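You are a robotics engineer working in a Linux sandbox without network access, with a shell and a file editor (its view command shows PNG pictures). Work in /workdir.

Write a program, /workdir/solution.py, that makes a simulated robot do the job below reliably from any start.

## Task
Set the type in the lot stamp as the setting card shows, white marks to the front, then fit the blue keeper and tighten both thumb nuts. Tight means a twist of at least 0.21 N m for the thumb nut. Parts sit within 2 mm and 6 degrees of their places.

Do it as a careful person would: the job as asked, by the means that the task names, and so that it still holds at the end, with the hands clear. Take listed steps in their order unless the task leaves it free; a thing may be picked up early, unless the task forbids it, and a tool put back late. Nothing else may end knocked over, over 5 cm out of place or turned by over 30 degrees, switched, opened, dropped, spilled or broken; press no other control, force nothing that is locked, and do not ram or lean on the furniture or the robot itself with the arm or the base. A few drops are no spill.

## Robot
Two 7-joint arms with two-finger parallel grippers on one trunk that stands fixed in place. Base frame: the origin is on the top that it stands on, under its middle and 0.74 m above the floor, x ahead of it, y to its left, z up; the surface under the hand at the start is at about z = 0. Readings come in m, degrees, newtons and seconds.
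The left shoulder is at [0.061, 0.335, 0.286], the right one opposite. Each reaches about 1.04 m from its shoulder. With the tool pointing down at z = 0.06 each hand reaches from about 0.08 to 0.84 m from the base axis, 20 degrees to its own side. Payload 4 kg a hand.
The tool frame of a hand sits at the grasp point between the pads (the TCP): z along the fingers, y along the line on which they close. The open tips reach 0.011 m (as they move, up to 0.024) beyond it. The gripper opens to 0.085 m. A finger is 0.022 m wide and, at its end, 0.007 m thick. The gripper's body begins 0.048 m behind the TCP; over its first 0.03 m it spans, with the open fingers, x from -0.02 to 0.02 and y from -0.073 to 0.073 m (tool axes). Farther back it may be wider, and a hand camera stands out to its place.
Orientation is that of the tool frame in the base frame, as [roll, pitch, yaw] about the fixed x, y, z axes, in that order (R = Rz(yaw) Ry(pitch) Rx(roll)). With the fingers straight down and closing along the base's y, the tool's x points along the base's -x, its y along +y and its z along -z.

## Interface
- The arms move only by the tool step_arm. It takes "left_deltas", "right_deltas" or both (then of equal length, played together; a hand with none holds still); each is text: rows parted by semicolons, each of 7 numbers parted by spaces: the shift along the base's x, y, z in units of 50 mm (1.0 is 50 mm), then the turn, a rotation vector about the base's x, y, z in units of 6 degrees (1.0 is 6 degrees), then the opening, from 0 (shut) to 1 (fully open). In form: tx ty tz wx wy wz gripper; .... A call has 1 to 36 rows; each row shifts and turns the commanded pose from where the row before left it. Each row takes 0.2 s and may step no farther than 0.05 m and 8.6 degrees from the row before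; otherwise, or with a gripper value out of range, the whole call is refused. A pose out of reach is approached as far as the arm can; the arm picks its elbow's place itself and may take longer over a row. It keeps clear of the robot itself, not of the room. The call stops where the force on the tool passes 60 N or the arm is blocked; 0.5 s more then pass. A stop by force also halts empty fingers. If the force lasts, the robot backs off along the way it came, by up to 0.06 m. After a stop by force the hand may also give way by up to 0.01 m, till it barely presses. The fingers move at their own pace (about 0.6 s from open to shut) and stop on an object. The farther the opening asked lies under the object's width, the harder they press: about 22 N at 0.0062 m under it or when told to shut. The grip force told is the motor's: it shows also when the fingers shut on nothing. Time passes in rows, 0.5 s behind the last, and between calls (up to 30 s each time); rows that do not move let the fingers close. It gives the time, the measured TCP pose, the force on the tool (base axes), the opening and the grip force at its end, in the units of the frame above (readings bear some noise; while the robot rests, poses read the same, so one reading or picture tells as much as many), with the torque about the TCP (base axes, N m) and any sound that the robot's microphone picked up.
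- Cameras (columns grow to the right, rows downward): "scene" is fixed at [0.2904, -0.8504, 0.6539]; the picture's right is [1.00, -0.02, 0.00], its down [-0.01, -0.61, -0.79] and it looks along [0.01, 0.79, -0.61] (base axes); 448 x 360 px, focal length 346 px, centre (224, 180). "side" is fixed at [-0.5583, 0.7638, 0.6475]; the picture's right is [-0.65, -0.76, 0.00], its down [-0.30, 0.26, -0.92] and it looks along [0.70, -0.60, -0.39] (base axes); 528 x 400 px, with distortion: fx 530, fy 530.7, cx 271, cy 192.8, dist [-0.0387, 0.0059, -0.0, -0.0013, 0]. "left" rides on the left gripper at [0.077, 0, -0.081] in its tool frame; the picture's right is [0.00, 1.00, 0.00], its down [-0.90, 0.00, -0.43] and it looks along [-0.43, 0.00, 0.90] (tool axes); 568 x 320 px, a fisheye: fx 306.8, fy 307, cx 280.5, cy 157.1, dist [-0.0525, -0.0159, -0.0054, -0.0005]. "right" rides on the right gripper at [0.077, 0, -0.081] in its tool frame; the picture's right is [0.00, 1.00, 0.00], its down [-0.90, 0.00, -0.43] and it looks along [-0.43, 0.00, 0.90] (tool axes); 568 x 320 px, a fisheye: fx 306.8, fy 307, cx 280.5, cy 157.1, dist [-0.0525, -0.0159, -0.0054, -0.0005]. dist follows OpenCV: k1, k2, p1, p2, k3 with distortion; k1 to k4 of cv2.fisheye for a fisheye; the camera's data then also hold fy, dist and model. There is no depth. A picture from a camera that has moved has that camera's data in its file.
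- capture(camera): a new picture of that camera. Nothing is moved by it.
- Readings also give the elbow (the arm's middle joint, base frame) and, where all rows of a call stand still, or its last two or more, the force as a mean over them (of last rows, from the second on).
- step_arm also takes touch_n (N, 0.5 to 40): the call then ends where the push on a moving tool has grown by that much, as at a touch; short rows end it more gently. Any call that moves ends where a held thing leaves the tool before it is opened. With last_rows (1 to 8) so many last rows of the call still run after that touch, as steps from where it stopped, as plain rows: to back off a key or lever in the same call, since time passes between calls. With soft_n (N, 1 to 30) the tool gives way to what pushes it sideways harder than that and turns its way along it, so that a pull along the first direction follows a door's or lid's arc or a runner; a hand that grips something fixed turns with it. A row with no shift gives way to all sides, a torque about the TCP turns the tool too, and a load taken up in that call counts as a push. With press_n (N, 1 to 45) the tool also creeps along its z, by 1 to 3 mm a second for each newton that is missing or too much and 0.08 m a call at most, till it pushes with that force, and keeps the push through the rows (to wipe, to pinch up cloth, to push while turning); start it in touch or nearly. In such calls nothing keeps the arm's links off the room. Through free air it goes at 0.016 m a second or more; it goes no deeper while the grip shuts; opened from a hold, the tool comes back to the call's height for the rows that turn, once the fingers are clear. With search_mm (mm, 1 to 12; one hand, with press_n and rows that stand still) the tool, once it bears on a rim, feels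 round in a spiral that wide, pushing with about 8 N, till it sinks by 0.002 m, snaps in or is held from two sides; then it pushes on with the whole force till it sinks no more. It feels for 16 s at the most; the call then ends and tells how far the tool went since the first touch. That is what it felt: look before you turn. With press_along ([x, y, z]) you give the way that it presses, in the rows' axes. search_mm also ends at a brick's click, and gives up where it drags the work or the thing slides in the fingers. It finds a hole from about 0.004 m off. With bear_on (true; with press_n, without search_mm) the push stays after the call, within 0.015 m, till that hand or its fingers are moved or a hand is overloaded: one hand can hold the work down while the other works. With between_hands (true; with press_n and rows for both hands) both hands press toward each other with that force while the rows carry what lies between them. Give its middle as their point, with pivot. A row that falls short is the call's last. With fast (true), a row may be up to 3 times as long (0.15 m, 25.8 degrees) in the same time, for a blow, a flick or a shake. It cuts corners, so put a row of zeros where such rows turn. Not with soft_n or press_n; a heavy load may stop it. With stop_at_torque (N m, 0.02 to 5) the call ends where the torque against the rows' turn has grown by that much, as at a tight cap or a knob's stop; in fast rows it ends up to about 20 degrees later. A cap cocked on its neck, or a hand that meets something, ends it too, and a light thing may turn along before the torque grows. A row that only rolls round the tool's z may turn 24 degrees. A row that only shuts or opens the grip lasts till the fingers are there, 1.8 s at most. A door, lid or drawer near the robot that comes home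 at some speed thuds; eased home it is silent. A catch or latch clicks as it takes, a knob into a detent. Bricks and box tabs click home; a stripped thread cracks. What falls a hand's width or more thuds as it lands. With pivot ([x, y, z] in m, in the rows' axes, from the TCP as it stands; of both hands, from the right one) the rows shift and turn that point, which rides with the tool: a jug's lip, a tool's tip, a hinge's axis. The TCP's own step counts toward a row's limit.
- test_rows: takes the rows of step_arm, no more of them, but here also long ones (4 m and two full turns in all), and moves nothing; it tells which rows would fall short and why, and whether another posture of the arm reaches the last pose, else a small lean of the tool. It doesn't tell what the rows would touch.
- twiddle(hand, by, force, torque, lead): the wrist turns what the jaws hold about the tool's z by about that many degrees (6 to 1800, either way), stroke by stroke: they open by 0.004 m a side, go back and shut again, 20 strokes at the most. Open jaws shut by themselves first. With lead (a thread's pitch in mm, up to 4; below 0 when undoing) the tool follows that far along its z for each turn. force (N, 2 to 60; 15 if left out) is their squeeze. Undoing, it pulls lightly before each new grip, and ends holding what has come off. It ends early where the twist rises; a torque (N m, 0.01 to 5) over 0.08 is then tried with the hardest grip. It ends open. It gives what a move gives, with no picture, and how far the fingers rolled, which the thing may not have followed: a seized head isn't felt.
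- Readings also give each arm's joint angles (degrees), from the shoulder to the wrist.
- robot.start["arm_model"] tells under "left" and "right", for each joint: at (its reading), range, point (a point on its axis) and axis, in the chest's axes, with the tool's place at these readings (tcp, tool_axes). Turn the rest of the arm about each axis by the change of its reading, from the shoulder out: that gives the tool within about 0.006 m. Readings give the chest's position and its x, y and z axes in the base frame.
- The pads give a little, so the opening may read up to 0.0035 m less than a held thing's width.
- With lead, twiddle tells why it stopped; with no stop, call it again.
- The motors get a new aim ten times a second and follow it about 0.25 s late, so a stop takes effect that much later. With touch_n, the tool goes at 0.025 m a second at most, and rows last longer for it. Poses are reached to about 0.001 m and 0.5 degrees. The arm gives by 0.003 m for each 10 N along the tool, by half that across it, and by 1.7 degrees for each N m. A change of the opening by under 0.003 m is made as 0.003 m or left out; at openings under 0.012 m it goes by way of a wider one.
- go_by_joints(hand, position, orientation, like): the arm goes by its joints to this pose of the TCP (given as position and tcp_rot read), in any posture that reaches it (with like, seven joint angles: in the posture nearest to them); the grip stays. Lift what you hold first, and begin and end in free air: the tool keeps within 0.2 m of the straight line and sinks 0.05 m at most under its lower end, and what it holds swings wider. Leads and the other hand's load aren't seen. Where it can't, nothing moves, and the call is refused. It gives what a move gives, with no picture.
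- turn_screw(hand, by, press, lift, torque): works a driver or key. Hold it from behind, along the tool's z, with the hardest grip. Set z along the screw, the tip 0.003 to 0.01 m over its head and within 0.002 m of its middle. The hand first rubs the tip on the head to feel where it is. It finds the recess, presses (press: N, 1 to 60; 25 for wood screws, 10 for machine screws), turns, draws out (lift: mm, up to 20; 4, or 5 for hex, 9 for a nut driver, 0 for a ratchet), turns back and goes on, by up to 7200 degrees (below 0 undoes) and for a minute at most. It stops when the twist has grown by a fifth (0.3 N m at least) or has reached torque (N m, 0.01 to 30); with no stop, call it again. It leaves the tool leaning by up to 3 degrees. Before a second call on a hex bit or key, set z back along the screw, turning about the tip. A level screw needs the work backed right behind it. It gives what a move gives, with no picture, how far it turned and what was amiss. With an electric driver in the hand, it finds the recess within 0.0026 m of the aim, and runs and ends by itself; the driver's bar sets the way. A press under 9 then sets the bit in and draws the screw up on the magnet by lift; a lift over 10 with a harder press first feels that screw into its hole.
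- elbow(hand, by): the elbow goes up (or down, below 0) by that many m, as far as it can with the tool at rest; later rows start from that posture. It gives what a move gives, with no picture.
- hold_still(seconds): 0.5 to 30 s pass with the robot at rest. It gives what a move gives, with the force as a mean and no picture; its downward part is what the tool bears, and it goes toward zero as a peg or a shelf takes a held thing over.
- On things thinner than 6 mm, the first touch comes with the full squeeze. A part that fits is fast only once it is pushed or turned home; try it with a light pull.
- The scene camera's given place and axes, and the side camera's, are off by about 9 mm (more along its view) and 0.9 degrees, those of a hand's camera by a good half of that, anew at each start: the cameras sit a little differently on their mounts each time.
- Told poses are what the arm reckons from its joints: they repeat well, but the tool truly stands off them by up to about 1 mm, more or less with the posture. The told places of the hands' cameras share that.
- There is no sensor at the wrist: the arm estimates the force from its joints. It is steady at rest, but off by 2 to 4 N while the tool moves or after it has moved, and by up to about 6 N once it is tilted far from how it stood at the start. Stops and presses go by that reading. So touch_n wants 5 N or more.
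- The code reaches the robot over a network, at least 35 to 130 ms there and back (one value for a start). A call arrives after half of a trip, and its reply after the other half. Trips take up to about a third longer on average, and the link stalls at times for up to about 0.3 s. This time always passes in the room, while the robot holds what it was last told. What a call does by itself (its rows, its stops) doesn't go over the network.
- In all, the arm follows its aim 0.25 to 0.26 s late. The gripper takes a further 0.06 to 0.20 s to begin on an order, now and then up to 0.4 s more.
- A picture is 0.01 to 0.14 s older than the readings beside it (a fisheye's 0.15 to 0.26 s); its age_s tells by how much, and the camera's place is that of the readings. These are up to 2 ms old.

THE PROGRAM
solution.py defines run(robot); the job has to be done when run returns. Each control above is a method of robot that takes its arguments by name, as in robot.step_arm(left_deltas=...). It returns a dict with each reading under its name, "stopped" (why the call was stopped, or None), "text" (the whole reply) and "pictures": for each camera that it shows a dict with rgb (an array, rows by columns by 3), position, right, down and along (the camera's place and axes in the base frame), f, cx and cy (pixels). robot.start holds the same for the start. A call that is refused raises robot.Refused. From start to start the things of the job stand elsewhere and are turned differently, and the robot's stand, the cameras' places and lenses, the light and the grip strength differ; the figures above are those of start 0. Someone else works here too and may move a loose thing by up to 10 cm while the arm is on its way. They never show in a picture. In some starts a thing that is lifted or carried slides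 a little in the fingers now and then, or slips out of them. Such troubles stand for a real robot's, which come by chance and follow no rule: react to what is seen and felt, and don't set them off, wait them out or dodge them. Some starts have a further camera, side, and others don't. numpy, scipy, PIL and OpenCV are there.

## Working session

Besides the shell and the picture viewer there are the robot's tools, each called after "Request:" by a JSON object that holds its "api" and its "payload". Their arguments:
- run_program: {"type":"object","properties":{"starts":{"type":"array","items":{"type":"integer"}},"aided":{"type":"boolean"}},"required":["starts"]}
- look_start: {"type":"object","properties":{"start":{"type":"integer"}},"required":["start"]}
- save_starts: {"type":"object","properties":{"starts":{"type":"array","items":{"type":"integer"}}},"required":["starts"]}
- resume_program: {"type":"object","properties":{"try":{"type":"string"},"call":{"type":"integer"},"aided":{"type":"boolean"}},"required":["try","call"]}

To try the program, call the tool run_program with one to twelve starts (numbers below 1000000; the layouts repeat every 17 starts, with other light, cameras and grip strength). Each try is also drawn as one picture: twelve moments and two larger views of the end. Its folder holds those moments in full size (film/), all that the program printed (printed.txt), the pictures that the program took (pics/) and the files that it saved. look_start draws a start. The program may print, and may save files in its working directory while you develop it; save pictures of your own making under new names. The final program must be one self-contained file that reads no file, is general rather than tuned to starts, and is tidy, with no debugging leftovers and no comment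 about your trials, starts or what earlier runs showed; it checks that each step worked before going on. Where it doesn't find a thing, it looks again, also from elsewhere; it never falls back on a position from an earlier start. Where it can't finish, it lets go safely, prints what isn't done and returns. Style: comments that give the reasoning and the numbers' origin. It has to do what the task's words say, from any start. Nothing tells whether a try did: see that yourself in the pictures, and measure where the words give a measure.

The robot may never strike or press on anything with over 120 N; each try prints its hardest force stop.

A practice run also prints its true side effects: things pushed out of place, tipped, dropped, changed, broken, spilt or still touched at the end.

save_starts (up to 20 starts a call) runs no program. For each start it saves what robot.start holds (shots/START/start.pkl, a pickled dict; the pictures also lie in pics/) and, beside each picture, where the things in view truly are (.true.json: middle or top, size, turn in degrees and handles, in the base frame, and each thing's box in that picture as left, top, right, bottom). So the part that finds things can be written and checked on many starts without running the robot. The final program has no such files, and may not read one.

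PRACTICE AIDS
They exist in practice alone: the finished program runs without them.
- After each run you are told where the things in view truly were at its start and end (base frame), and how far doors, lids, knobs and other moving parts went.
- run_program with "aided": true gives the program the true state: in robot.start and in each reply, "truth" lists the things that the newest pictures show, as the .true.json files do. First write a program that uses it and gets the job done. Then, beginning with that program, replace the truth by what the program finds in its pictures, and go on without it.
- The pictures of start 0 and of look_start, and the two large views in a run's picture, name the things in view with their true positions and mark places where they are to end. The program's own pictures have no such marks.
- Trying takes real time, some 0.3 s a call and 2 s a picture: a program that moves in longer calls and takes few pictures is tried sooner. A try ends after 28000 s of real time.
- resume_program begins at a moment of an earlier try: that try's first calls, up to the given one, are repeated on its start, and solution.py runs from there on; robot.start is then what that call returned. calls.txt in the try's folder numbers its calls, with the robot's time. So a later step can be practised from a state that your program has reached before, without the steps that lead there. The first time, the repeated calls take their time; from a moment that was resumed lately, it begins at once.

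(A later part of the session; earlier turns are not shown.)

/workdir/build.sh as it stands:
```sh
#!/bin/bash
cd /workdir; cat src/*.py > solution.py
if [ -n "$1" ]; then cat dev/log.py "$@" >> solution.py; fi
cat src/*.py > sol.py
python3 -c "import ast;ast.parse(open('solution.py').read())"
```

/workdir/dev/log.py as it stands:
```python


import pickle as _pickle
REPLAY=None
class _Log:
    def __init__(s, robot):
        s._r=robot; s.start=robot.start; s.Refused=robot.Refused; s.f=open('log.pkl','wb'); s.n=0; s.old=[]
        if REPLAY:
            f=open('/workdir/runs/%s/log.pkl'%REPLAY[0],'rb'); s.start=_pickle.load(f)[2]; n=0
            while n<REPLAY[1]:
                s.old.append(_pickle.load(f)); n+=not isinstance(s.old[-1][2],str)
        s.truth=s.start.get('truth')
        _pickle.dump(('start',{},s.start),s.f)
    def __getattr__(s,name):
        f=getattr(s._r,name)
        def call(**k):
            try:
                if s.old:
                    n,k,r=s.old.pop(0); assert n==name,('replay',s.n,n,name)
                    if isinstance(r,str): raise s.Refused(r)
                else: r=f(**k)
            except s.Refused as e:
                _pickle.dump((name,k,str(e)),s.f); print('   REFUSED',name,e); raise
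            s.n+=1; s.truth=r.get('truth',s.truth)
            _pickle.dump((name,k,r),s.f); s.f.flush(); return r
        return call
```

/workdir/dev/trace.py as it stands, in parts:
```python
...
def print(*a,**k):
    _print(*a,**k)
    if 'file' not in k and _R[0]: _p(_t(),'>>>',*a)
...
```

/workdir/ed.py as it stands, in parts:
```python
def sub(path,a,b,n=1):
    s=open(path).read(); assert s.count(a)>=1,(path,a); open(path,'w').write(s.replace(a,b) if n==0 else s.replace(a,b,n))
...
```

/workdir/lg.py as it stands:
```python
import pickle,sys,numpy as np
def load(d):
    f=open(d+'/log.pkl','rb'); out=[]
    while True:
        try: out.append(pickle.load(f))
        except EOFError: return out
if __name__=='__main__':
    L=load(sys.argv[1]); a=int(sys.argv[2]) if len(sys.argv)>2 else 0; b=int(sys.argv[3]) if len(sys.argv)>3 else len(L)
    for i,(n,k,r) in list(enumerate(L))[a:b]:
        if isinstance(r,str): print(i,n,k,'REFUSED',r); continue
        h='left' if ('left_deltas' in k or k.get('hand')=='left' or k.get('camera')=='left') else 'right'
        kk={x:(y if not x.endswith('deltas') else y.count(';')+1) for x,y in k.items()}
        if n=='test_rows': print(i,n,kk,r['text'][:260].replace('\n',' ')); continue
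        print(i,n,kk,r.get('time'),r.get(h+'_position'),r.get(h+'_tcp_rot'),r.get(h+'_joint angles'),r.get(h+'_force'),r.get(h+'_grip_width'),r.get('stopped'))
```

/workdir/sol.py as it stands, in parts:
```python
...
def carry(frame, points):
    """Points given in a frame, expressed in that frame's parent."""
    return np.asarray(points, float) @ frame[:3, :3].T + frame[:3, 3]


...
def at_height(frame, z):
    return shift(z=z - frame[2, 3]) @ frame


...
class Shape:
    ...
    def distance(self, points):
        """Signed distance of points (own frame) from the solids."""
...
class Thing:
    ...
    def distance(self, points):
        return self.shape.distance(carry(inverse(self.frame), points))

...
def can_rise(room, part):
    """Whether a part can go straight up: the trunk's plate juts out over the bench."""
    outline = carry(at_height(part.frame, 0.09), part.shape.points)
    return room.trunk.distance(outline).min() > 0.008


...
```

```bash
cd /workdir && export OMP_NUM_THREADS=1 OPENBLAS_NUM_THREADS=1 && cat ed.py && cat > e.py <<'E'
from ed import *
sub(P,'''    outline = carry(at_height(part.frame, 0.09), part.shape.points)
    return room.trunk.distance(outline).min() > 0.008''','''    below, above = (room.trunk.distance(carry(at_height(part.frame, z), part.shape.points)).min()
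                    for z in (0.02, 0.09))
    return above > min(0.008, below - 0.001)''')
E
python3 e.py && ./build.sh && (timeout 500 python3 dry2.py keeper 200 0 run) 2>&1 | tail -40
```

```text
def sub(path,a,b,n=1):
    s=open(path).read(); assert s.count(a)>=1,(path,a); open(path,'w').write(s.replace(a,b) if n==0 else s.replace(a,b,n))
def cut(path,a,b,new):
    s=open(path).read(); i=s.index(a); j=len(s) if b is None else s.index(b,i+1); open(path,'w').write(s[:i]+new+s[j:])
G,V,A,R,S,P,J=['src/'+x+'.py' for x in('10_geometry','20_vision','30_arm','40_room','50_survey','60_grasp','70_job')]
3 13 (0.171, -0.06, -46) r0/0DRAG@0 r0/0@0 3s
4 12 (0.102, -0.048, -71) l0/0DRAG@90 l10/10@0 3s
10 13 (0.188, -0.061, -46) r0/0DRAG@0 r0/0@0 0s
11 2 (0.09, 0.009, 84) r0/0DRAG@120 r0/0@0 1s
14 2 (0.113, 0.072, 84) r0/0DRAG@60 r0/0@0 1s
22 13 (0.178, -0.105, -46) r0/0DRAG@-30 r0/0@0 6s
33 14 (0.1, 0.023, -81) r0/0DRAG@-120 r0/0@0 1s
38 4 (0.127, -0.004, 100) r0/0DRAG@120 r0/0@0 3s
39 16 (0.081, 0.057, 102) r0/0DRAG@120 r0/0@0 1s
47 1 (0.144, -0.001, 72) r15/15*@29 r0/0DRAG@60 r20/20@1 2s
48 2 (0.108, -0.031, 84) r0/0DRAG@120 r0/0@0 3s
59 13 (0.186, -0.114, -46) r0/0DRAG@-30 r0/0@0 9s
65 2 (0.104, 0.002, 84) r0/0DRAG@120 r0/0@0 1s
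66 16 (0.112, 0.027, 102) r0/0DRAG@120 r20/20@-1 5s
71 16 (0.093, 0.03, 102) r0/0DRAG@90 r0/0@0 1s
74 3 (0.104, -0.008, -67) l0/0DRAG@120 l20/20@1 2s
93 16 (0.055, 0.101, 102) r0/0DRAG@30 r10/10@0 1s
97 2 (0.101, 0.038, 84) r0/0DRAG@90 r10/10@0 1s
107 1 (0.135, -0.002, 72) r0/0DRAG@90 r0/0@0 1s
121 4 (0.1, -0.002, 100) r0/0DRAG@120 r0/0@0 1s
125 7 (0.142, 0.005, 101) r0/0DRAG@-90 r0/0@0 1s
128 12 (0.128, -0.085, -71) l0/0DRAG@30 l0/0@0 3s
148 1 (0.112, 0.012, 72) r0/0DRAG@90 r20/20@1 1s
151 12 (0.112, -0.046, -71) l0/0DRAG@90 l10/10@0 3s
160 1 (0.09, 0.034, 72) r0/0DRAG@90 r20/20@1 1s
161 16 (0.119, 0.015, 102) r0/0DRAG@120 r10/10@0 4s
165 9 (0.131, 0.004, -70) r0/0DRAG@90 r0/0@0 4s
175 12 (0.121, -0.117, -71) l0/0DRAG@0 l0/0@0 2s
182 13 (0.163, -0.068, -46) r0/0DRAG@0 r0/0@0 3s
keeper none 0 direct 162 of 200
```

```bash
cd /workdir && ./build.sh dev/trace.py && cat dev/trace.py && cat sm.sh
```

```text
import time as _time
_R=[None]
def _t(): return '%6.1f #%d'%(_R[0].readings['time'],_R[0].robot.n)
def _c(F):
    F=inverse(_R[0].chase.frame)@F; return '(%.1f %.1f %.1f|%.1f %.1f)'%(*(F[:3,3]*1000),heading(F),lean(F))
def _six(F): return '(%.1f %.1f %.1f|%.1f %.1f %.1f)'%(*(F[:3,3]*1000),*np.degrees(difference(np.eye(4),F)[1]))
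def _nm(s): return [k for k,v in globals().items() if v is s and k.isupper()][0]
_F=open('trace.txt','w')
def _p(*a): print(*a,file=_F,flush=True)
_print=print
def print(*a,**k):
    _print(*a,**k)
    if 'file' not in k and _R[0]: _p(_t(),'>>>',*a)
def _wrap(name,show,owner=None):
    f=getattr(owner,name) if owner else globals()[name]
    def g(*a,**k):
        try: r=f(*a,**k)
        except Trouble as e: _p(_t(),name,'TROUBLE',e); raise
        s=show(r,*a,**k)
        if s is not None: _p(_t(),name,s)
        return r
    if owner: setattr(owner,name,g)
    else: globals()[name]=g
_L={}
def _keep(key,i=None):
    def show(r,*a,**k): _L.setdefault(key,[]).append(r if i is None else r[i]); del _L[key][:-4]
    return show
def _last(key): v=_L.pop(key,[]); return key+' '+' '.join('%.2f'%x for x in v)
_wrap('fit',_keep('sup',1)); _wrap('likeness',_keep('like'))
_wrap('find_chase',lambda r,room:(room.chase.frame[:2,3].round(3),round(heading(room.chase.frame))))
_wrap('calibrate',lambda r,arm,c,v,*o:'%s n=%d sup %.2f %s'%(arm.name,len(v),r[1],(arm.mount_error[:3,3]*1000).round(1)))
_wrap('recognise',lambda r,sh,p,v,*a:(_L.clear(),'%s n=%d cov %.2f sup %.2f %s'%(_nm(r[0].shape),len(v),r[1],r[2],_c(r[0].frame)) if r[0] else 'None')[1])
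_wrap('sightings',lambda r,room,v,sh:'n=%d '%len(v)+' '.join('%.2f(%.0f %.0f %.0f)'%(s,*(inverse(room.chase.frame)@p)[:3,3]*1000) for s,p in r[:5]) if room.fitted or len(v)!=4 or not any(t.shape in(SPACER,NUT) for t in room.things) else None)
_wrap('find_stud',lambda r,v,top:'None' if r is None else (r@top[:3,:3]*1000).round(1))
_wrap('look_down',lambda r,room,p,*a:carry(inverse(room.chase.frame),p).round(2))
_wrap('find_keeper',lambda r,*a:_c(r))
_wrap('confirm',lambda r,room,p,*a,**k:'%s %s %s %s'%(r,_c(p.frame),_last('sup'),_last('like')))
_wrap('sight_load',lambda r,arm,*a:'%s hold %s %s %s'%(_c(arm.tool@arm.hold),_six(DOWN@arm.hold),_last('sup'),_last('like')))
_wrap('sight_seat',lambda r,arm,*a:'%s chase %s'%(_last('sup'),(*(_R[0].chase.frame[:2,3]*1000).round(1).tolist(),round(float(heading(_R[0].chase.frame)),2))))
_wrap('lift',lambda r,arm:'hold %s w %.1f'%(_six(DOWN@arm.hold),arm.opening*1000))
_wrap('locate_chase',lambda r,room:'%s %s'%(_last('sup'),(*(_R[0].chase.frame[:2,3]*1000).round(1).tolist(),round(float(heading(_R[0].chase.frame)),2))))
_wrap('next_move',lambda r,room,part,seat:'== %s %s %s %d/%d %s'%(seat.name,part.name,r[0].arm.name,round(slant(r[0].pick)),round(slant(r[0].place)),'' if r[1] is direct_move else 'DETOUR' if r[1] is detour else 'DETOUR drag %s -> %s @%s'%(_c(part.frame),_c(r[0].goal),_six(r[0].grasp.tool))) if _R[0].fitted or seat is SEATS[0] or r[1] is not direct_move or r[0].arm is not room.worker else None)
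_wrap('insert',lambda r,move,seat:'%s F %s'%(_c(move.arm.tool@move.arm.hold),move.arm.reading('force')))
_wrap('wiggle',lambda r,arm,R:'%s %s'%(R,_c(arm.tool@arm.hold)))
for _n in('reach_round','put_down','tighten','free_hand','relocate','install','recover','is_seated'): _wrap(_n,lambda r,*a,_n=_n,**k:None if _n in('reach_round','install') else r or '')
_wrap('call',lambda r,arm,c,**k:'%s %s %s %s'%(arm.name,c,(round(float(k["by"])),k["torque"],r.get('fingers rolled'),arm.reading('position')) if c=='twiddle' else '',r['stopped'] or ''),Arm)
_lsa=linear_sum_assignment
def linear_sum_assignment(S,maximize):
    a,b=_lsa(S,maximize=maximize); tot=S[a,b].sum(); m=[]
    for i,j in zip(a,b):
        S2=S.copy(); S2[i,j]=-9; x,y=_lsa(S2,maximize=True); m.append(tot-S2[x,y].sum())
    _p(_t(),'raw1',np.sort(S[0])[::-1][:3].round(2)); _p(_t(),'scores',S[a,b].round(2),'margins',np.round(m,2)); return a,b
_Room=Room
def Room(robot):
    _R[0]=_Room(_Log(robot)); return _R[0]
def _seat_name(p):
    x,y=carry(inverse(_R[0].chase.frame),p.frame[:3,3])[:2]
    try: return ('KPR??'[round((x-.216)/.042)] if x>0 else ('12345' if y<-.03 else '7CFGJ')[round((x+.384)/.042)])
    except IndexError: return '?'
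_wrap('survey',lambda r,room:''.join('_' if p.shape is SPACER else _seat_name(p)+('' if p.frame[:3,0]@room.chase.frame[:3,0]>0 else '!') for p in r[:12]))
_wrap('find_front',lambda r,room,p,v:'%s %.2f %s'%(_c(p.frame),marking(p.frame,v,room.around(p)),p.tumbled) if room.fitted or p.tumbled or marking(p.frame,v,room.around(p))<.09 or p.frame[:3,0]@room.chase.frame[:3,0]<0 else None)
_wrap('follow_face',_keep('like',1))
_wrap('sight_nut',lambda r,room,nut,v:'%s %s %s %s'%(r,_c(nut.frame),_last('sup'),_last('like')))
_wrap('check_row',lambda r,room:' '.join(_M))
_M=[]
_wrap('marking',lambda r,f,v,o:_M.append('%s/%.2f'%(_last('like')[-4:],r)) if len(_R[0].fitted)==12 else None)
_wrap('look_at_front',lambda r,room,f:'%s %.2f'%(r.arm.name,faces(r,f@MARK)) if r else 'None')
#!/bin/bash
# short summary of a batch
for r in runs/$1*; do echo "== $r"; grep -E "scores|survey|>>>|wiggle|DETOUR|find_front" $r/trace.txt | grep -v "stamp is set" | sed -E 's/scores \[[^]]*\]//' | cut -c1-150; grep -E "calibrate|check_row" $r/trace.txt | awk '/calibrate/{printf "%s %s ",$4,$7} /check_row/{m=9;for(i=4;i<=NF;i++)if($i<m)m=$i; printf "marks>=%s",m} END{print ""}'; grep twiddle $r/trace.txt | sed -E 's/.*twiddle \(([0-9.]*), ([0-9.]*), ([0-9.-]*),.*\)( the)?.*/\2:\3\4/; s/ the/!/; s/\.0//g; s/0\.//' | tr '\n' ' '; echo; done
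```

Request:
{"api": "run_program", "payload": {"starts": [48]}}

```text
start 48: the program ran to its end; ended at 1478 s after 634 calls; force stops 0; side effects: none; picture: runs/050_start48/film.png
truly, at the start (base frame, m): letter p type middle [0.405, -0.288, 0.027], turned -90.0 degrees; figure seven type middle [0.405, 0.354, 0.027], turned -90.0 degrees; brass spacer middle [0.237, -0.438, 0.017], turned -35.0 degrees; figure two type middle [0.295, 0.312, 0.027], turned -90.0 degrees; figure five type middle [0.295, 0.186, 0.027], turned -90.0 degrees; figure four type middle [0.295, 0.228, 0.027], turned -90.0 degrees; figure three type middle [0.295, 0.27, 0.027], turned -90.0 degrees; brass spacer middle [0.282, -0.07, 0.017], turned -8.0 degrees; letter g type middle [0.405, 0.228, 0.027], turned -90.0 degrees; letter r type middle [0.405, -0.33, 0.027], turned -90.0 degrees; letter k type middle [0.405, -0.246, 0.027], turned -90.0 degrees; figure one type middle [0.295, 0.354, 0.027], turned -90.0 degrees; keeper plate middle [0.186, 0.062, 0.004], turned -81.0 degrees; thumb nut middle [0.295, -0.182, 0.008], turned 19.0 degrees; thumb nut middle [0.16, -0.265, 0.008], turned -158.0 degrees; letter j type middle [0.405, 0.186, 0.027], turned -90.0 degrees
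truly, at the end (base frame, m): letter p type middle [0.375, -0.123, 0.039], turned -90.0 degrees; figure seven type middle [0.375, -0.106, 0.039], turned -90.0 degrees; brass spacer middle [0.375, -0.089, 0.037], turned -90.0 degrees; figure two type middle [0.375, -0.072, 0.039], turned -91.0 degrees; figure five type middle [0.375, -0.055, 0.039], turned -89.0 degrees; figure four type middle [0.375, -0.038, 0.039], turned -90.0 degrees; figure three type middle [0.375, -0.021, 0.039], turned -90.0 degrees; brass spacer middle [0.375, -0.004, 0.037], turned 90.0 degrees; letter g type middle [0.375, 0.013, 0.039], turned -90.0 degrees; letter r type middle [0.375, 0.03, 0.039], turned -90.0 degrees; letter k type middle [0.375, 0.046, 0.039], turned -90.0 degrees; figure one type middle [0.375, 0.064, 0.039], turned -90.0 degrees; keeper plate middle [0.375, -0.029, 0.05], turned 90.0 degrees; thumb nut middle [0.375, -0.152, 0.062], turned 61.0 degrees; thumb nut middle [0.375, 0.092, 0.062], turned 84.0 degrees; type chase middle [0.375, -0.03, 0.033], turned -90.0 degrees
Trying again for the right thumb nut: the fingers did not close on the thumb nut.
The stamp is set, the keeper is on and both nuts are tight.
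```

```bash
cd /workdir && grep -n -A60 "check_row" runs/050_start48/trace.txt | cut -c1-200; grep -A3 "pocket 12" runs/049_start48/trace.txt | head -5;  grep -A25 check_row runs/049_start48/trace.txt | cut -c1-200
```

```text
146: 721.0 #436 check_row 0.77/0.13 0.78/0.13 0.88/0.13 0.90/0.13 0.93/0.14 0.93/0.14 0.93/0.14 0.90/0.13 0.68/0.13 0.76/0.13
147- 725.2 #440 locate_chase sup 0.83 0.83 0.83 0.83 (375.1, -29.7, -90.03)
148- 725.2 #440 next_move == the keeper keeper right 0/0 
149- 732.0 #444 confirm True (-92.2 -188.8 0.0|-171.5 0.0) sup 0.88 like 0.98
150- 736.8 #448 confirm True (-92.2 -189.1 0.0|-171.5 0.0) sup 0.83 like 1.00
151- 741.6 #451 lift hold (-0.6 -0.0 -22.9|0.0 0.2 -0.0) w 44.1
152- 749.7 #455 sight_load (-0.5 0.4 102.4|-0.3 0.5) hold (-0.7 -0.2 -22.9|0.0 0.3 -0.1) sup 0.84 like 1.00
153- 749.7 #455 sight_seat sup  chase (375.1, -29.7, -90.03)
154- 752.5 #458 sight_load (0.4 -0.4 70.1|-0.2 0.2) hold (-0.7 -0.4 -22.9|0.0 0.4 -0.1) sup 0.70 like 0.99
155- 752.5 #458 sight_seat sup  chase (375.1, -29.7, -90.03)
156- 756.5 #459 insert (0.4 0.2 46.2|-0.2 0.2) F [1.1, -1.7, -3.7]
157- 760.8 #463 confirm True (0.0 0.1 46.0|-0.0 0.0) sup 0.99 like 1.00
158- 760.8 #463 next_move == the left thumb nut thumb nut right 30/30 DETOUR
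159- 775.7 #468 confirm True (235.8 -214.4 0.0|95.8 0.0) sup 0.89 0.49 like 1.00
160- 780.5 #472 confirm True (235.6 -214.4 0.0|95.8 0.0) sup 0.91 0.18 like 0.95
161- 785.5 #475 lift hold (10.4 0.0 -25.1|7.9 -29.5 -29.3) w 27.3
162- 799.8 #482 put_down 
163- 799.8 #482 next_move == the left thumb nut thumb nut right 0/0 
164- 804.0 #486 confirm True (80.2 -99.6 0.0|-179.6 0.0) sup 0.98 0.52 like 1.00
165- 808.6 #490 confirm True (80.4 -99.6 0.0|-179.6 0.0) sup 0.89 0.27 like 1.00
166- 813.6 #493 lift hold (-0.7 -0.0 -31.3|0.0 0.1 -0.0) w 26.7
167- 821.7 #497 sight_load (-123.2 -0.2 93.1|0.1 0.1) hold (-0.6 -0.2 -31.3|-0.0 -0.0 0.0) sup 1.00 like 1.00
168- 821.7 #497 find_stud [-0.5  0.5  0. ]
169- 821.7 #497 sight_seat sup  chase (375.6, -29.2, -90.03)
170- 824.3 #500 sight_load (-121.9 -0.3 69.5|0.1 0.3) hold (-0.5 -0.2 -31.3|-0.0 -0.2 0.0) sup 1.00 like 1.00
171- 826.8 #501 insert (-121.3 -0.6 61.6|0.1 0.1) F [0.3, -1.0, 2.1]
172- 889.0 #502 call right twiddle (900, 0.15, 900.0, [0.3757, 0.0918, 0.0898]) 
173- 890.2 #504 sight_nut True (-122.0 0.0 58.2|0.0 0.0) sup 0.88 0.91 0.44 0.19 like 1.00
174- 953.8 #506 call right twiddle (900, 0.15, 900.0, [0.3759, 0.0915, 0.0867]) 
175- 955.0 #508 sight_nut True (-122.0 0.0 55.3|0.0 0.0) sup 1.00 0.25 0.16 0.23 like 1.00
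176- 995.4 #510 call right twiddle (604, 0.15, 356.0, [0.3755, 0.0919, 0.0856]) the twist at the wrist rose to the torque asked for
177- 996.6 #512 sight_nut True (-122.0 0.0 54.1|0.0 0.0) sup 0.14 0.19 0.21 0.23 like 1.00
178-1009.4 #514 call right twiddle (60, 0.35, 1.0, [0.3755, 0.0919, 0.0854]) the twist at the wrist rose to the torque asked for
179-1010.6 #516 sight_nut True (-122.0 0.0 54.0|0.0 0.0) sup 0.33 0.12 0.23 0.26 like 1.00
180-1019.2 #518 call right twiddle (60, 0.35, 60.0, [0.3758, 0.0924, 0.0854]) 
181-1020.5 #520 sight_nut True (-122.0 0.0 54.0|0.0 0.0) sup 0.25 0.12 0.23 0.23 like 1.00
182-1041.0 #522 call right twiddle (60, 0.35, 32.0, [0.3756, 0.0918, 0.0853]) the twist at the wrist rose to the torque asked for
183-1042.3 #524 sight_nut True (-122.0 0.0 54.0|0.0 0.0) sup 0.47 0.12 0.19 0.23 like 1.00
184-1044.7 #526 tighten 
185-1044.7 #526 next_move == the right thumb nut thumb nut right 0/0 
186-1051.5 #530 confirm True (153.1 -79.8 0.0|86.9 0.0) sup 1.00 0.52 like 1.00
187-1055.9 #534 confirm False (153.1 -79.8 0.0|86.9 0.0) sup 0.02 like 
188-1057.5 #535 >>> Trying again for the right thumb nut: the fingers did not close on the thumb nut.
189-1061.5 #537 free_hand 
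190-1071.1 #542 locate_chase sup 0.98 0.98 0.98 0.98 (375.6, -29.1, -90.27)
191-1084.2 #547 confirm False (153.4 -79.2 0.0|87.1 0.0) sup 0.00 like 
192-1096.2 #552 look_down [ 0.1  -0.11  0.  ]
193-1103.8 #555 call right go_by_joints  
194-1107.9 #559 look_down [ 0.2  -0.05  0.  ]
195-1107.9 #559 sightings n=2 0.49(85 -100 12) 0.11(25 165 60)
196-1132.8 #570 recognise NUT n=2 cov 0.94 sup 1.00 (84.3 -101.5 0.0|93.2 0.0)
197-1132.8 #570 relocate 
198-1132.8 #570 recover 
199-1132.8 #570 next_move == the right thumb nut thumb nut right 0/0 
200-1142.9 #574 confirm True (83.9 -101.5 0.0|93.2 0.0) sup 0.93 0.47 like 1.00
201-1147.4 #578 confirm True (84.0 -101.3 0.0|93.2 0.0) sup 0.93 0.26 like 1.00
202-1152.2 #581 lift hold (-0.1 -0.0 -31.2|0.2 -0.0 -180.0) w 27.9
203-1158.1 #585 sight_load (121.2 -0.2 94.5|180.0 0.4) hold (-0.4 -0.1 -31.2|0.4 0.0 -180.0) sup 0.95 like 1.00
204-1158.1 #585 find_stud [0.7 0.5 0. ]
205-1158.1 #585 sight_seat sup  chase (376.1, -29.9, -90.27)
206-1160.7 #588 sight_load (121.4 0.2 70.4|-179.9 0.1) hold (-0.3 -0.2 -31.2|0.8 0.0 -180.0) sup 1.00 like 1.00
 681.3 #409 next_move == pocket 12 piece of type right 0/0 
 685.2 #413 confirm True (258.8 29.9 8.0|1.2 0.0) sup 0.81 like 0.78
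 690.4 #417 confirm True (258.6 29.8 8.0|0.3 0.0) sup 0.84 like 0.87
 695.0 #420 lift hold (-2.4 -0.0 -39.3|0.0 -0.1 0.0) w 20.1
 729.7 #439 check_row 0.76/0.13 0.77/0.13 0.89/0.13 0.87/0.13 0.94/0.14 0.93/0.14 0.95/0.14 0.90/0.13 0.74/0.13 0.77/0.13
 733.5 #443 locate_chase sup 0.77 0.77 0.77 0.76 (375.5, -29.7, -90.04)
 733.5 #443 next_move == the keeper keeper right 0/0 
 740.2 #447 confirm True (-91.5 -189.4 0.0|-171.5 0.0) sup 0.87 like 0.99
 743.6 #449 reach_round TROUBLE the fingers met something at the keeper
 743.6 #449 >>> Trying again for the keeper: the fingers met something at the keeper.
 746.2 #450 free_hand 
 752.4 #454 locate_chase sup 0.84 0.84 0.84 0.84 (375.0, -29.9, -90.05)
 757.1 #458 confirm False (-91.7 -188.9 0.0|-171.5 0.0) sup 0.06 like 
 761.2 #462 look_down [-0.14 -0.22  0.  ]
 764.7 #466 look_down [-0.04 -0.16  0.  ]
 764.7 #466 sightings n=2 0.66(-54 -231 30)
 776.8 #474 recognise KEEPER n=2 cov 2.85 sup 0.96 (-55.1 -233.8 0.0|-171.5 0.0)
 776.8 #474 relocate 
 776.8 #474 recover 
 787.4 #478 locate_chase sup 0.89 0.89 0.89 0.90 (375.3, -29.6, -89.94)
 787.4 #478 next_move TROUBLE there is no way to take the keeper
 787.4 #478 >>> Trying again for the keeper: there is no way to take the keeper.
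 789.7 #479 free_hand 
 792.6 #483 locate_chase sup 0.90 0.89 0.90 0.90 (375.3, -29.6, -89.94)
 802.3 #487 confirm True (-55.3 -234.1 0.0|-171.6 0.0) sup 0.97 like 0.98
 802.3 #487 recover 
 811.2 #491 locate_chase sup 0.85 0.86 0.86 0.85 (375.4, -29.8, -89.94)
 811.2 #491 next_move TROUBLE there is no way to take the keeper
 811.2 #491 >>> Trying again for the keeper: there is no way to take the keeper.
 813.5 #492 free_hand 
```

```bash
cd /workdir && cat build.sh; ls dev; grep -l REPLAY dev/*; cat dev/log.py 2>/dev/null | head -60; cat dev/only.py; cat dev/shove.py; sed -n 470,480p runs/049_start48/calls.txt
```

```text
#!/bin/bash
cd /workdir; cat src/*.py > solution.py
if [ -n "$1" ]; then cat dev/log.py "$@" >> solution.py; fi
cat src/*.py > sol.py
python3 -c "import ast;ast.parse(open('solution.py').read())"
drops.py
flip.py
job0.py
job1.py
lift0.py
log.py
only.py
only_survey.py
shove.py
stress.py
survey0.py
survey1.py
swing.py
trace.py
dev/log.py


import pickle as _pickle
REPLAY=None
class _Log:
    def __init__(s, robot):
        s._r=robot; s.start=robot.start; s.Refused=robot.Refused; s.f=open('log.pkl','wb'); s.n=0; s.old=[]
        if REPLAY:
            f=open('/workdir/runs/%s/log.pkl'%REPLAY[0],'rb'); s.start=_pickle.load(f)[2]; n=0
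            while n<REPLAY[1]:
                s.old.append(_pickle.load(f)); n+=not isinstance(s.old[-1][2],str)
        s.truth=s.start.get('truth')
        _pickle.dump(('start',{},s.start),s.f)
    def __getattr__(s,name):
        f=getattr(s._r,name)
        def call(**k):
            try:
                if s.old:
                    n,k,r=s.old.pop(0); assert n==name,('replay',s.n,n,name)
                    if isinstance(r,str): raise s.Refused(r)
                else: r=f(**k)
            except s.Refused as e:
                _pickle.dump((name,k,str(e)),s.f); print('   REFUSED',name,e); raise
            s.n+=1; s.truth=r.get('truth',s.truth)
            _pickle.dump((name,k,r),s.f); s.f.flush(); return r
        return call
# dev only: the survey alone
def run(robot):
    room=Room(robot)
    try: survey(room)
    except Trouble as e: print('Stopped',e)
# dev only: falsify the belief about the chase now and then, as if someone had moved it
_rng2=np.random.default_rng(); _when=set(_rng2.choice(12,1).tolist()+_rng2.choice([12,13,14],1).tolist()); _lift2=grip
def grip(move):
    r=_lift2(move); room=move.arm.room; n=len(room.fitted)
    if n in _when and apart(move.goal,room.chase.frame@SEATS[n].frame)<.003:
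        _when.discard(n); a=_rng2.uniform(np.pi*.9,np.pi*2.1); d=_rng2.uniform(.04,.09)
        D=room.chase.frame@flat(d*np.cos(a),d*np.sin(a),_rng2.uniform(-12,12))@inverse(room.chase.frame)
        room.move_chase(D@room.chase.frame); move.goal=D@move.goal; move.place=D@move.place; print('SHOVE',n,round(d,3),round(np.degrees(a)))
    return r
470 771.1 s capture
471 771.2 s test_rows
472 775.6 s step_arm
473 776.8 s hold_still
474 777.0 s capture
475 783.8 s test_rows
476 786.2 s step_arm
477 787.4 s hold_still
478 787.5 s capture
479 789.7 s step_arm
480 789.8 s test_rows
```

```bash
cd /workdir && echo "REPLAY=('049_start48',478)" > dev/rep.py && ./build.sh dev/trace.py dev/rep.py && tail -3 solution.py
```

```text
_wrap('marking',lambda r,f,v,o:_M.append('%s/%.2f'%(_last('like')[-4:],r)) if len(_R[0].fitted)==12 else None)
_wrap('look_at_front',lambda r,room,f:'%s %.2f'%(r.arm.name,faces(r,f@MARK)) if r else 'None')
REPLAY=('049_start48',478)
```

Request:
{"api": "resume_program", "payload": {"try": "049_start48", "call": 478}}

```text
start 48: the program ran to its end; ended at 1675 s after 213 calls; force stops 0; side effects: none; picture: runs/051_start48/film.png
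truly, at the start (base frame, m): letter p type middle [0.405, -0.288, 0.027], turned -90.0 degrees; figure seven type middle [0.405, 0.354, 0.027], turned -90.0 degrees; brass spacer middle [0.237, -0.438, 0.017], turned -35.0 degrees; figure two type middle [0.295, 0.312, 0.027], turned -90.0 degrees; figure five type middle [0.295, 0.186, 0.027], turned -90.0 degrees; figure four type middle [0.295, 0.228, 0.027], turned -90.0 degrees; figure three type middle [0.295, 0.27, 0.027], turned -90.0 degrees; brass spacer middle [0.282, -0.07, 0.017], turned -8.0 degrees; letter g type middle [0.405, 0.228, 0.027], turned -90.0 degrees; letter r type middle [0.405, -0.33, 0.027], turned -90.0 degrees; letter k type middle [0.405, -0.246, 0.027], turned -90.0 degrees; figure one type middle [0.295, 0.354, 0.027], turned -90.0 degrees; keeper plate middle [0.186, 0.062, 0.004], turned -81.0 degrees; thumb nut middle [0.295, -0.182, 0.008], turned 19.0 degrees; thumb nut middle [0.16, -0.265, 0.008], turned -158.0 degrees; letter j type middle [0.405, 0.186, 0.027], turned -90.0 degrees
truly, at the end (base frame, m): letter p type middle [0.375, -0.123, 0.039], turned -90.0 degrees; figure seven type middle [0.375, -0.106, 0.039], turned -90.0 degrees; brass spacer middle [0.375, -0.089, 0.037], turned -90.0 degrees; figure two type middle [0.375, -0.072, 0.039], turned -90.0 degrees; figure five type middle [0.375, -0.055, 0.039], turned -90.0 degrees; figure four type middle [0.375, -0.038, 0.039], turned -90.0 degrees; figure three type middle [0.375, -0.021, 0.039], turned -90.0 degrees; brass spacer middle [0.375, -0.004, 0.037], turned 90.0 degrees; letter g type middle [0.375, 0.013, 0.039], turned -90.0 degrees; letter r type middle [0.375, 0.03, 0.039], turned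 -90.0 degrees; letter k type middle [0.375, 0.047, 0.039], turned -89.0 degrees; figure one type middle [0.375, 0.064, 0.039], turned -90.0 degrees; keeper plate middle [0.375, -0.029, 0.05], turned -90.0 degrees; thumb nut middle [0.375, -0.152, 0.062], turned -96.0 degrees; thumb nut middle [0.375, 0.092, 0.062], turned 96.0 degrees; type chase middle [0.375, -0.03, 0.033], turned -90.0 degrees
Trying again for the keeper: the fingers met something at the keeper.
Trying again for the keeper: the keeper has slipped.
The stamp is set, the keeper is on and both nuts are tight.
```

```bash
cd /workdir && grep -A60 "recognise KEEPER n=2 cov 2.85" runs/051_start48/trace.txt | cut -c1-220
```

```text
 776.8 #474 recognise KEEPER n=2 cov 2.85 sup 0.96 (-55.1 -233.8 0.0|-171.5 0.0)
 776.8 #474 relocate 
 776.8 #474 recover 
 787.4 #478 locate_chase sup 0.89 0.89 0.89 0.90 (375.3, -29.6, -89.94)
 787.4 #478 next_move == the keeper keeper right 0/0 DETOUR drag (-55.2 -234.0 0.0|-171.6 0.0) -> (-115.9 -268.9 0.0|-171.6 0.0) @(90.0 0.0 25.5|0.0 180.0 0.0)
 823.1 #482 confirm True (-55.5 -234.0 0.0|-171.6 0.0) sup 0.88 like 0.98
 827.2 #486 confirm True (-55.1 -233.9 0.0|-171.6 0.0) sup 0.83 like 0.98
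 830.5 #488 >>> Trying again for the keeper: the keeper has slipped.
 835.8 #491 free_hand 
 841.3 #495 locate_chase sup 0.83 0.83 0.83 0.82 (375.2, -29.7, -89.93)
 851.4 #499 confirm True (-59.6 -230.0 0.0|-173.2 0.0) sup 0.97 like 0.97
 851.4 #499 recover 
 859.7 #503 locate_chase sup 0.89 0.89 0.89 0.89 (375.5, -29.7, -90.01)
 859.7 #503 next_move == the keeper keeper right 15/15 DETOUR
 868.3 #507 confirm True (-59.4 -230.4 0.0|-173.2 0.0) sup 0.92 like 0.99
 872.9 #511 confirm True (-59.4 -230.5 0.0|-173.3 0.0) sup 0.76 like 1.00
 877.9 #514 lift hold (26.8 0.0 -33.5|-23.5 0.0 -178.5) w 44.1
 892.2 #521 put_down 
 898.2 #525 locate_chase sup 0.89 0.88 0.88 0.89 (375.0, -29.6, -90.0)
 898.2 #525 next_move == the keeper keeper right 0/0 
 905.2 #529 confirm True (-79.7 -179.9 0.0|-179.9 0.0) sup 0.86 like 0.98
 909.9 #533 confirm True (-79.7 -179.9 0.0|-179.9 0.0) sup 0.77 like 1.00
 915.2 #536 lift hold (-0.1 -0.0 -22.9|-0.2 0.0 -180.0) w 44.1
 920.0 #540 sight_load (0.3 0.0 101.8|180.0 0.0) hold (-0.1 -0.1 -22.9|-0.1 -0.0 -179.9) sup 0.81 like 1.00
 920.0 #540 sight_seat sup  chase (375.0, -29.6, -90.0)
 922.7 #543 sight_load (0.4 -0.3 70.1|-179.9 0.1) hold (-0.1 -0.2 -22.9|-0.2 -0.0 -179.8) sup 0.70 like 0.99
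 922.7 #543 sight_seat sup  chase (375.0, -29.6, -90.0)
 926.8 #544 insert (0.5 0.3 46.5|-179.9 0.1) F [0.7, 1.5, -4.7]
 930.8 #548 confirm True (-0.0 0.5 46.0|0.1 0.0) sup 1.00 like 0.99
 930.8 #548 next_move == the left thumb nut thumb nut right 30/30 DETOUR
 947.4 #553 confirm True (235.6 -214.5 0.0|82.8 0.0) sup 0.95 0.52 like 1.00
 952.2 #557 confirm True (235.4 -215.1 0.0|82.8 0.0) sup 0.88 0.23 like 0.92
 957.1 #560 lift hold (10.1 0.0 -26.2|7.9 -29.3 -29.3) w 27.9
 971.4 #567 put_down 
 971.4 #567 next_move == the left thumb nut thumb nut right 0/0 
 975.7 #571 confirm True (79.7 -101.0 0.0|178.8 0.0) sup 0.98 0.51 like 1.00
 980.2 #575 confirm True (80.1 -101.1 0.0|178.8 0.0) sup 0.95 0.24 like 1.00
 985.0 #578 lift hold (-0.8 -0.0 -31.5|0.0 -0.1 0.0) w 27.9
 993.2 #582 sight_load (-122.3 -0.3 94.7|0.2 0.4) hold (-0.6 -0.1 -31.5|0.0 -0.1 0.0) sup 1.00 like 1.00
 993.2 #582 find_stud [0.5 0.5 0. ]
 993.2 #582 sight_seat sup  chase (375.5, -30.1, -90.0)
 995.8 #585 sight_load (-122.0 -0.4 70.6|0.2 0.5) hold (-0.5 -0.1 -31.5|-0.0 -0.3 0.0) sup 0.95 like 1.00
 998.2 #586 insert (-122.0 0.0 61.9|0.2 0.2) F [-1.1, -4.1, 7.8]
1058.2 #587 call right twiddle (900, 0.15, 780.0, [0.375, 0.092, 0.0926]) 
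1059.4 #589 sight_nut True (-122.0 0.0 59.1|-0.0 0.0) sup 0.77 0.77 0.79 0.14 like 1.00
1132.0 #591 call right twiddle (900, 0.15, 900.0, [0.3754, 0.0918, 0.0882]) 
1133.2 #593 sight_nut True (-122.0 0.0 55.7|-0.0 0.0) sup 0.77 0.16 0.18 0.16 like 1.00
1187.5 #595 call right twiddle (723, 0.15, 476.0, [0.3761, 0.0914, 0.0863]) the twist at the wrist rose to the torque asked for
1188.7 #597 sight_nut True (-122.0 0.0 54.6|-0.0 0.0) sup 0.88 0.12 0.18 0.23 like 1.00
1204.4 #599 call right twiddle (60, 0.35, 42.0, [0.3756, 0.0917, 0.0859]) the twist at the wrist rose to the torque asked for
1205.7 #601 sight_nut True (-122.0 0.0 54.0|-0.0 0.0) sup 0.18 0.23 0.21 0.21 like 1.00
1221.1 #603 call right twiddle (60, 0.35, 60.0, [0.3755, 0.0912, 0.0851]) 
1222.3 #605 sight_nut True (-122.0 0.0 54.2|-0.0 0.0) sup 0.51 0.23 0.16 0.19 like 1.00
1238.1 #607 call right twiddle (60, 0.35, 60.0, [0.3755, 0.0913, 0.0861]) 
1239.3 #609 sight_nut True (-122.0 0.0 54.3|-0.0 0.0) sup 0.58 0.19 0.14 0.19 like 1.00
1254.7 #611 call right twiddle (60, 0.35, 60.0, [0.3756, 0.0917, 0.0856]) 
1255.9 #613 sight_nut True (-122.0 0.0 54.0|-0.0 0.0) sup 0.68 0.16 0.23 0.19 like 1.00
1279.5 #615 call right twiddle (60, 0.35, 60.0, [0.3754, 0.0921, 0.085]) 
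1280.7 #617 sight_nut True (-122.0 0.0 54.0|-0.0 0.0) sup 0.18 0.14 0.19 0.23 like 1.00
1296.4 #619 call right twiddle (60, 0.35, 60.0, [0.3757, 0.0924, 0.0859]) 
1297.7 #621 sight_nut True (-122.0 0.0 54.0|-0.0 0.0) sup 0.14 0.18 0.18 0.19 like 1.00
```

View /workdir/runs/051_start48/film.png

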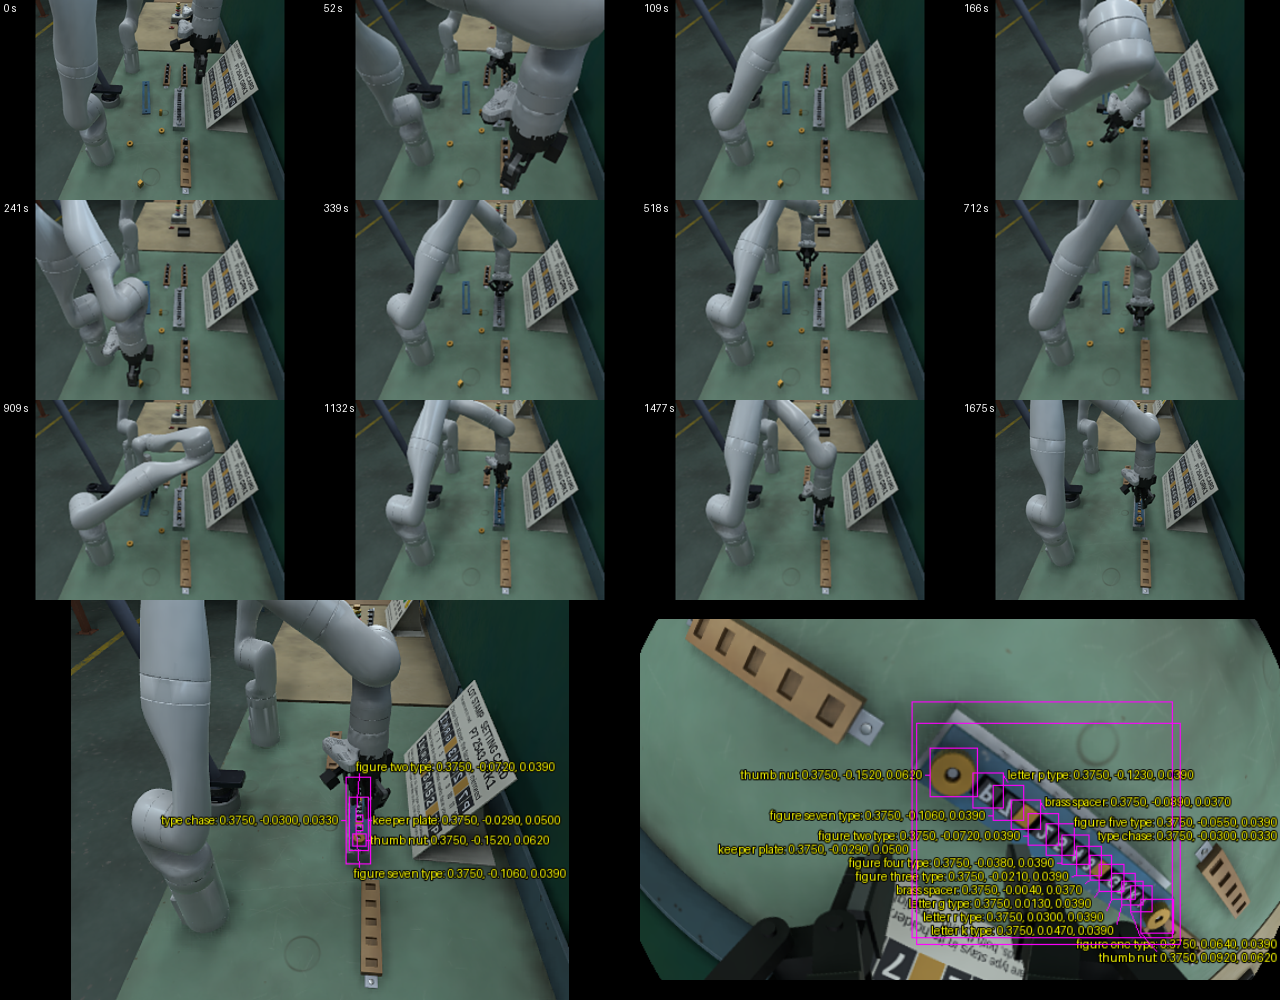

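```bash
cd /workdir && cat lg3.py; python3 lg3.py 051_start48 482 492 | cut -c1-330
```

```text
import lg,sys,numpy as np
L=lg.load('runs/'+sys.argv[1]); i=-1; a,b=int(sys.argv[2]),int(sys.argv[3]); last={}
for n,k,r in L:
    i+=not isinstance(r,str)
    if not isinstance(r,str): last.update(r)
    if not a<=i<b or n in('capture','hold_still'): continue
    h='left' if ('left_deltas' in k or k.get('hand')=='left') else 'right'
    if n=='test_rows': print(i,'test',h,r['text'].replace('\n',' ')[:230]); continue
    print(i,n,h,np.round(k['like']).tolist() if 'like' in k else '',r if isinstance(r,str) else '',last[h+'_position'],last[h+'_tcp_rot'],last[h+'_joint angles'])
483 step_arm right   [0.1271, 0.1148, 0.034] [-179.9, -0.1, -81.6] [41.5, 72.0, -77.8, 103.8, 74.8, 74.5, 137.3]
484 step_arm right   [0.129, 0.1147, 0.0265] [-180.0, 0.0, -81.6] [41.4, 72.6, -77.1, 103.9, 75.6, 73.8, 137.2]
487 step_arm right   [0.1279, 0.1148, 0.0301] [-179.9, 0.1, -81.6] [41.4, 72.2, -77.3, 104.0, 75.3, 74.0, 137.1]
488 step_arm right   [0.1273, 0.119, 0.0318] [-179.8, 0.3, -81.6] [41.8, 72.0, -77.3, 103.4, 75.1, 73.9, 137.3]
489 step_arm right   [0.1275, 0.1189, 0.0318] [-179.9, 0.3, -81.7] [41.7, 72.0, -77.3, 103.4, 75.1, 73.9, 137.3]
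490 step_arm right   [0.1286, 0.119, 0.032] [-179.8, 0.3, -81.7] [41.7, 71.9, -77.3, 103.3, 75.1, 74.0, 137.4]
491 step_arm right   [0.1275, 0.1183, 0.1239] [-179.9, 0.4, -81.7] [40.1, 63.8, -84.5, 99.4, 65.1, 80.8, 142.1]
```

```bash
cd /workdir && python3 - <<'E'
import lg,numpy as np
L=lg.load('runs/051_start48'); i=-1
for n,k,r in L:
    i+=not isinstance(r,str)
    if 483<=i<=491 and n=='step_arm':
        print(i,{a:(b[:200] if isinstance(b,str) else b) for a,b in k.items()}); print('   ',r['stopped'],r['right_position'],r['right_force'],r['right_moment'],r['right_grip_width'],r['right_gripper_force'])
E
ls runs/051_start48/pics | head -20
```

```text
483 {'right_deltas': '-0.00123 0.00069 -0.35704 -0.00000 0.00000 0.00317 0.62353;-0.00123 0.00069 -0.35704 -0.00000 0.00000 0.00317 0.62353;-0.00123 0.00069 -0.35704 -0.00000 0.00000 0.00317 0.62353;-0.00123 0.00069 -0.357'}
    None [0.1271, 0.1148, 0.034] [0.1, 0.5, 0.1] [0.01, 0.09, 0.11] 0.0531 0.1
484 {'right_deltas': '0.00503 -0.00071 -0.05681 0.00468 0.00631 0.00566 0.62353;0.00503 -0.00071 -0.05681 0.00468 0.00631 0.00566 0.62353;0.00503 -0.00071 -0.05681 0.00468 0.00631 0.00566 0.62353', 'touch_n': 6.0}
    None [0.129, 0.1147, 0.0265] [0.0, -0.2, 0.8] [0.05, -0.03, 0.01] 0.0531 0.1
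487 {'right_deltas': '0.00000 0.00000 0.00000 0.00000 0.00000 0.00000 0.00000;0.00000 0.00000 0.00000 0.00000 0.00000 0.00000 0.00000;0.00000 0.00000 0.00000 0.00000 0.00000 0.00000 0.00000'}
    None [0.1279, 0.1148, 0.0301] [-1.0, -2.9, 9.8] [0.0, -0.08, -0.19] 0.0411 27.5
488 {'right_deltas': '-0.03889 0.06736 0.00000 0.00000 0.00000 0.00000 0.00000;-0.03889 0.06736 0.00000 0.00000 0.00000 0.00000 0.00000;-0.03889 0.06736 0.00000 0.00000 0.00000 0.00000 0.00000;-0.03889 0.06736 0.00000 0.00', 'touch_n': 10.0}
    stopped in row 3 (right hand): the force on the tool changed by as much as was asked; the commanded pose now lies on the row's line, as far along as the tool got [0.1273, 0.119, 0.0318] [-1.8, -1.1, 2.1] [0.17, -0.06, -0.05] 0.0 22.5
489 {'right_deltas': '0.00000 0.00000 0.00000 0.00000 0.00000 0.00000 0.00000;0.00000 0.00000 0.00000 0.00000 0.00000 0.00000 0.00000;0.00000 0.00000 0.00000 0.00000 0.00000 0.00000 0.00000'}
    None [0.1275, 0.1189, 0.0318] [-1.9, -0.3, 2.3] [0.19, -0.08, -0.06] 0.0 22.1
490 {'right_deltas': '0.00000 0.00000 0.00000 0.00000 0.00000 0.00000 0.10588;0.00000 0.00000 0.00000 0.00000 0.00000 0.00000 0.10588;0.00000 0.00000 0.00000 0.00000 0.00000 0.00000 0.10588'}
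    None [0.1286, 0.119, 0.032] [2.1, -0.9, 5.0] [-0.02, 0.19, -0.02] 0.0099 0.0
491 {'right_deltas': '-0.00064 -0.00010 0.18640 0.00000 0.00000 0.00000 0.10588;-0.00064 -0.00010 0.18640 0.00000 0.00000 0.00000 0.10588;-0.00064 -0.00010 0.18640 0.00000 0.00000 0.00000 0.10588;-0.00064 -0.00010 0.18640 '}
    None [0.1275, 0.1183, 0.1239] [-0.4, 0.0, 0.3] [0.0, -0.01, -0.11] 0.0099 0.0
526_right.json
526_right.png
531_right.json
531_right.png
535_right.json
535_right.png
544_right.json
544_right.png
548_right.json
548_right.png
552_right.json
552_right.png
557_right.json
557_right.png
561_right.json
561_right.png
575_right.json
575_right.png
579_right.json
579_right.png
```

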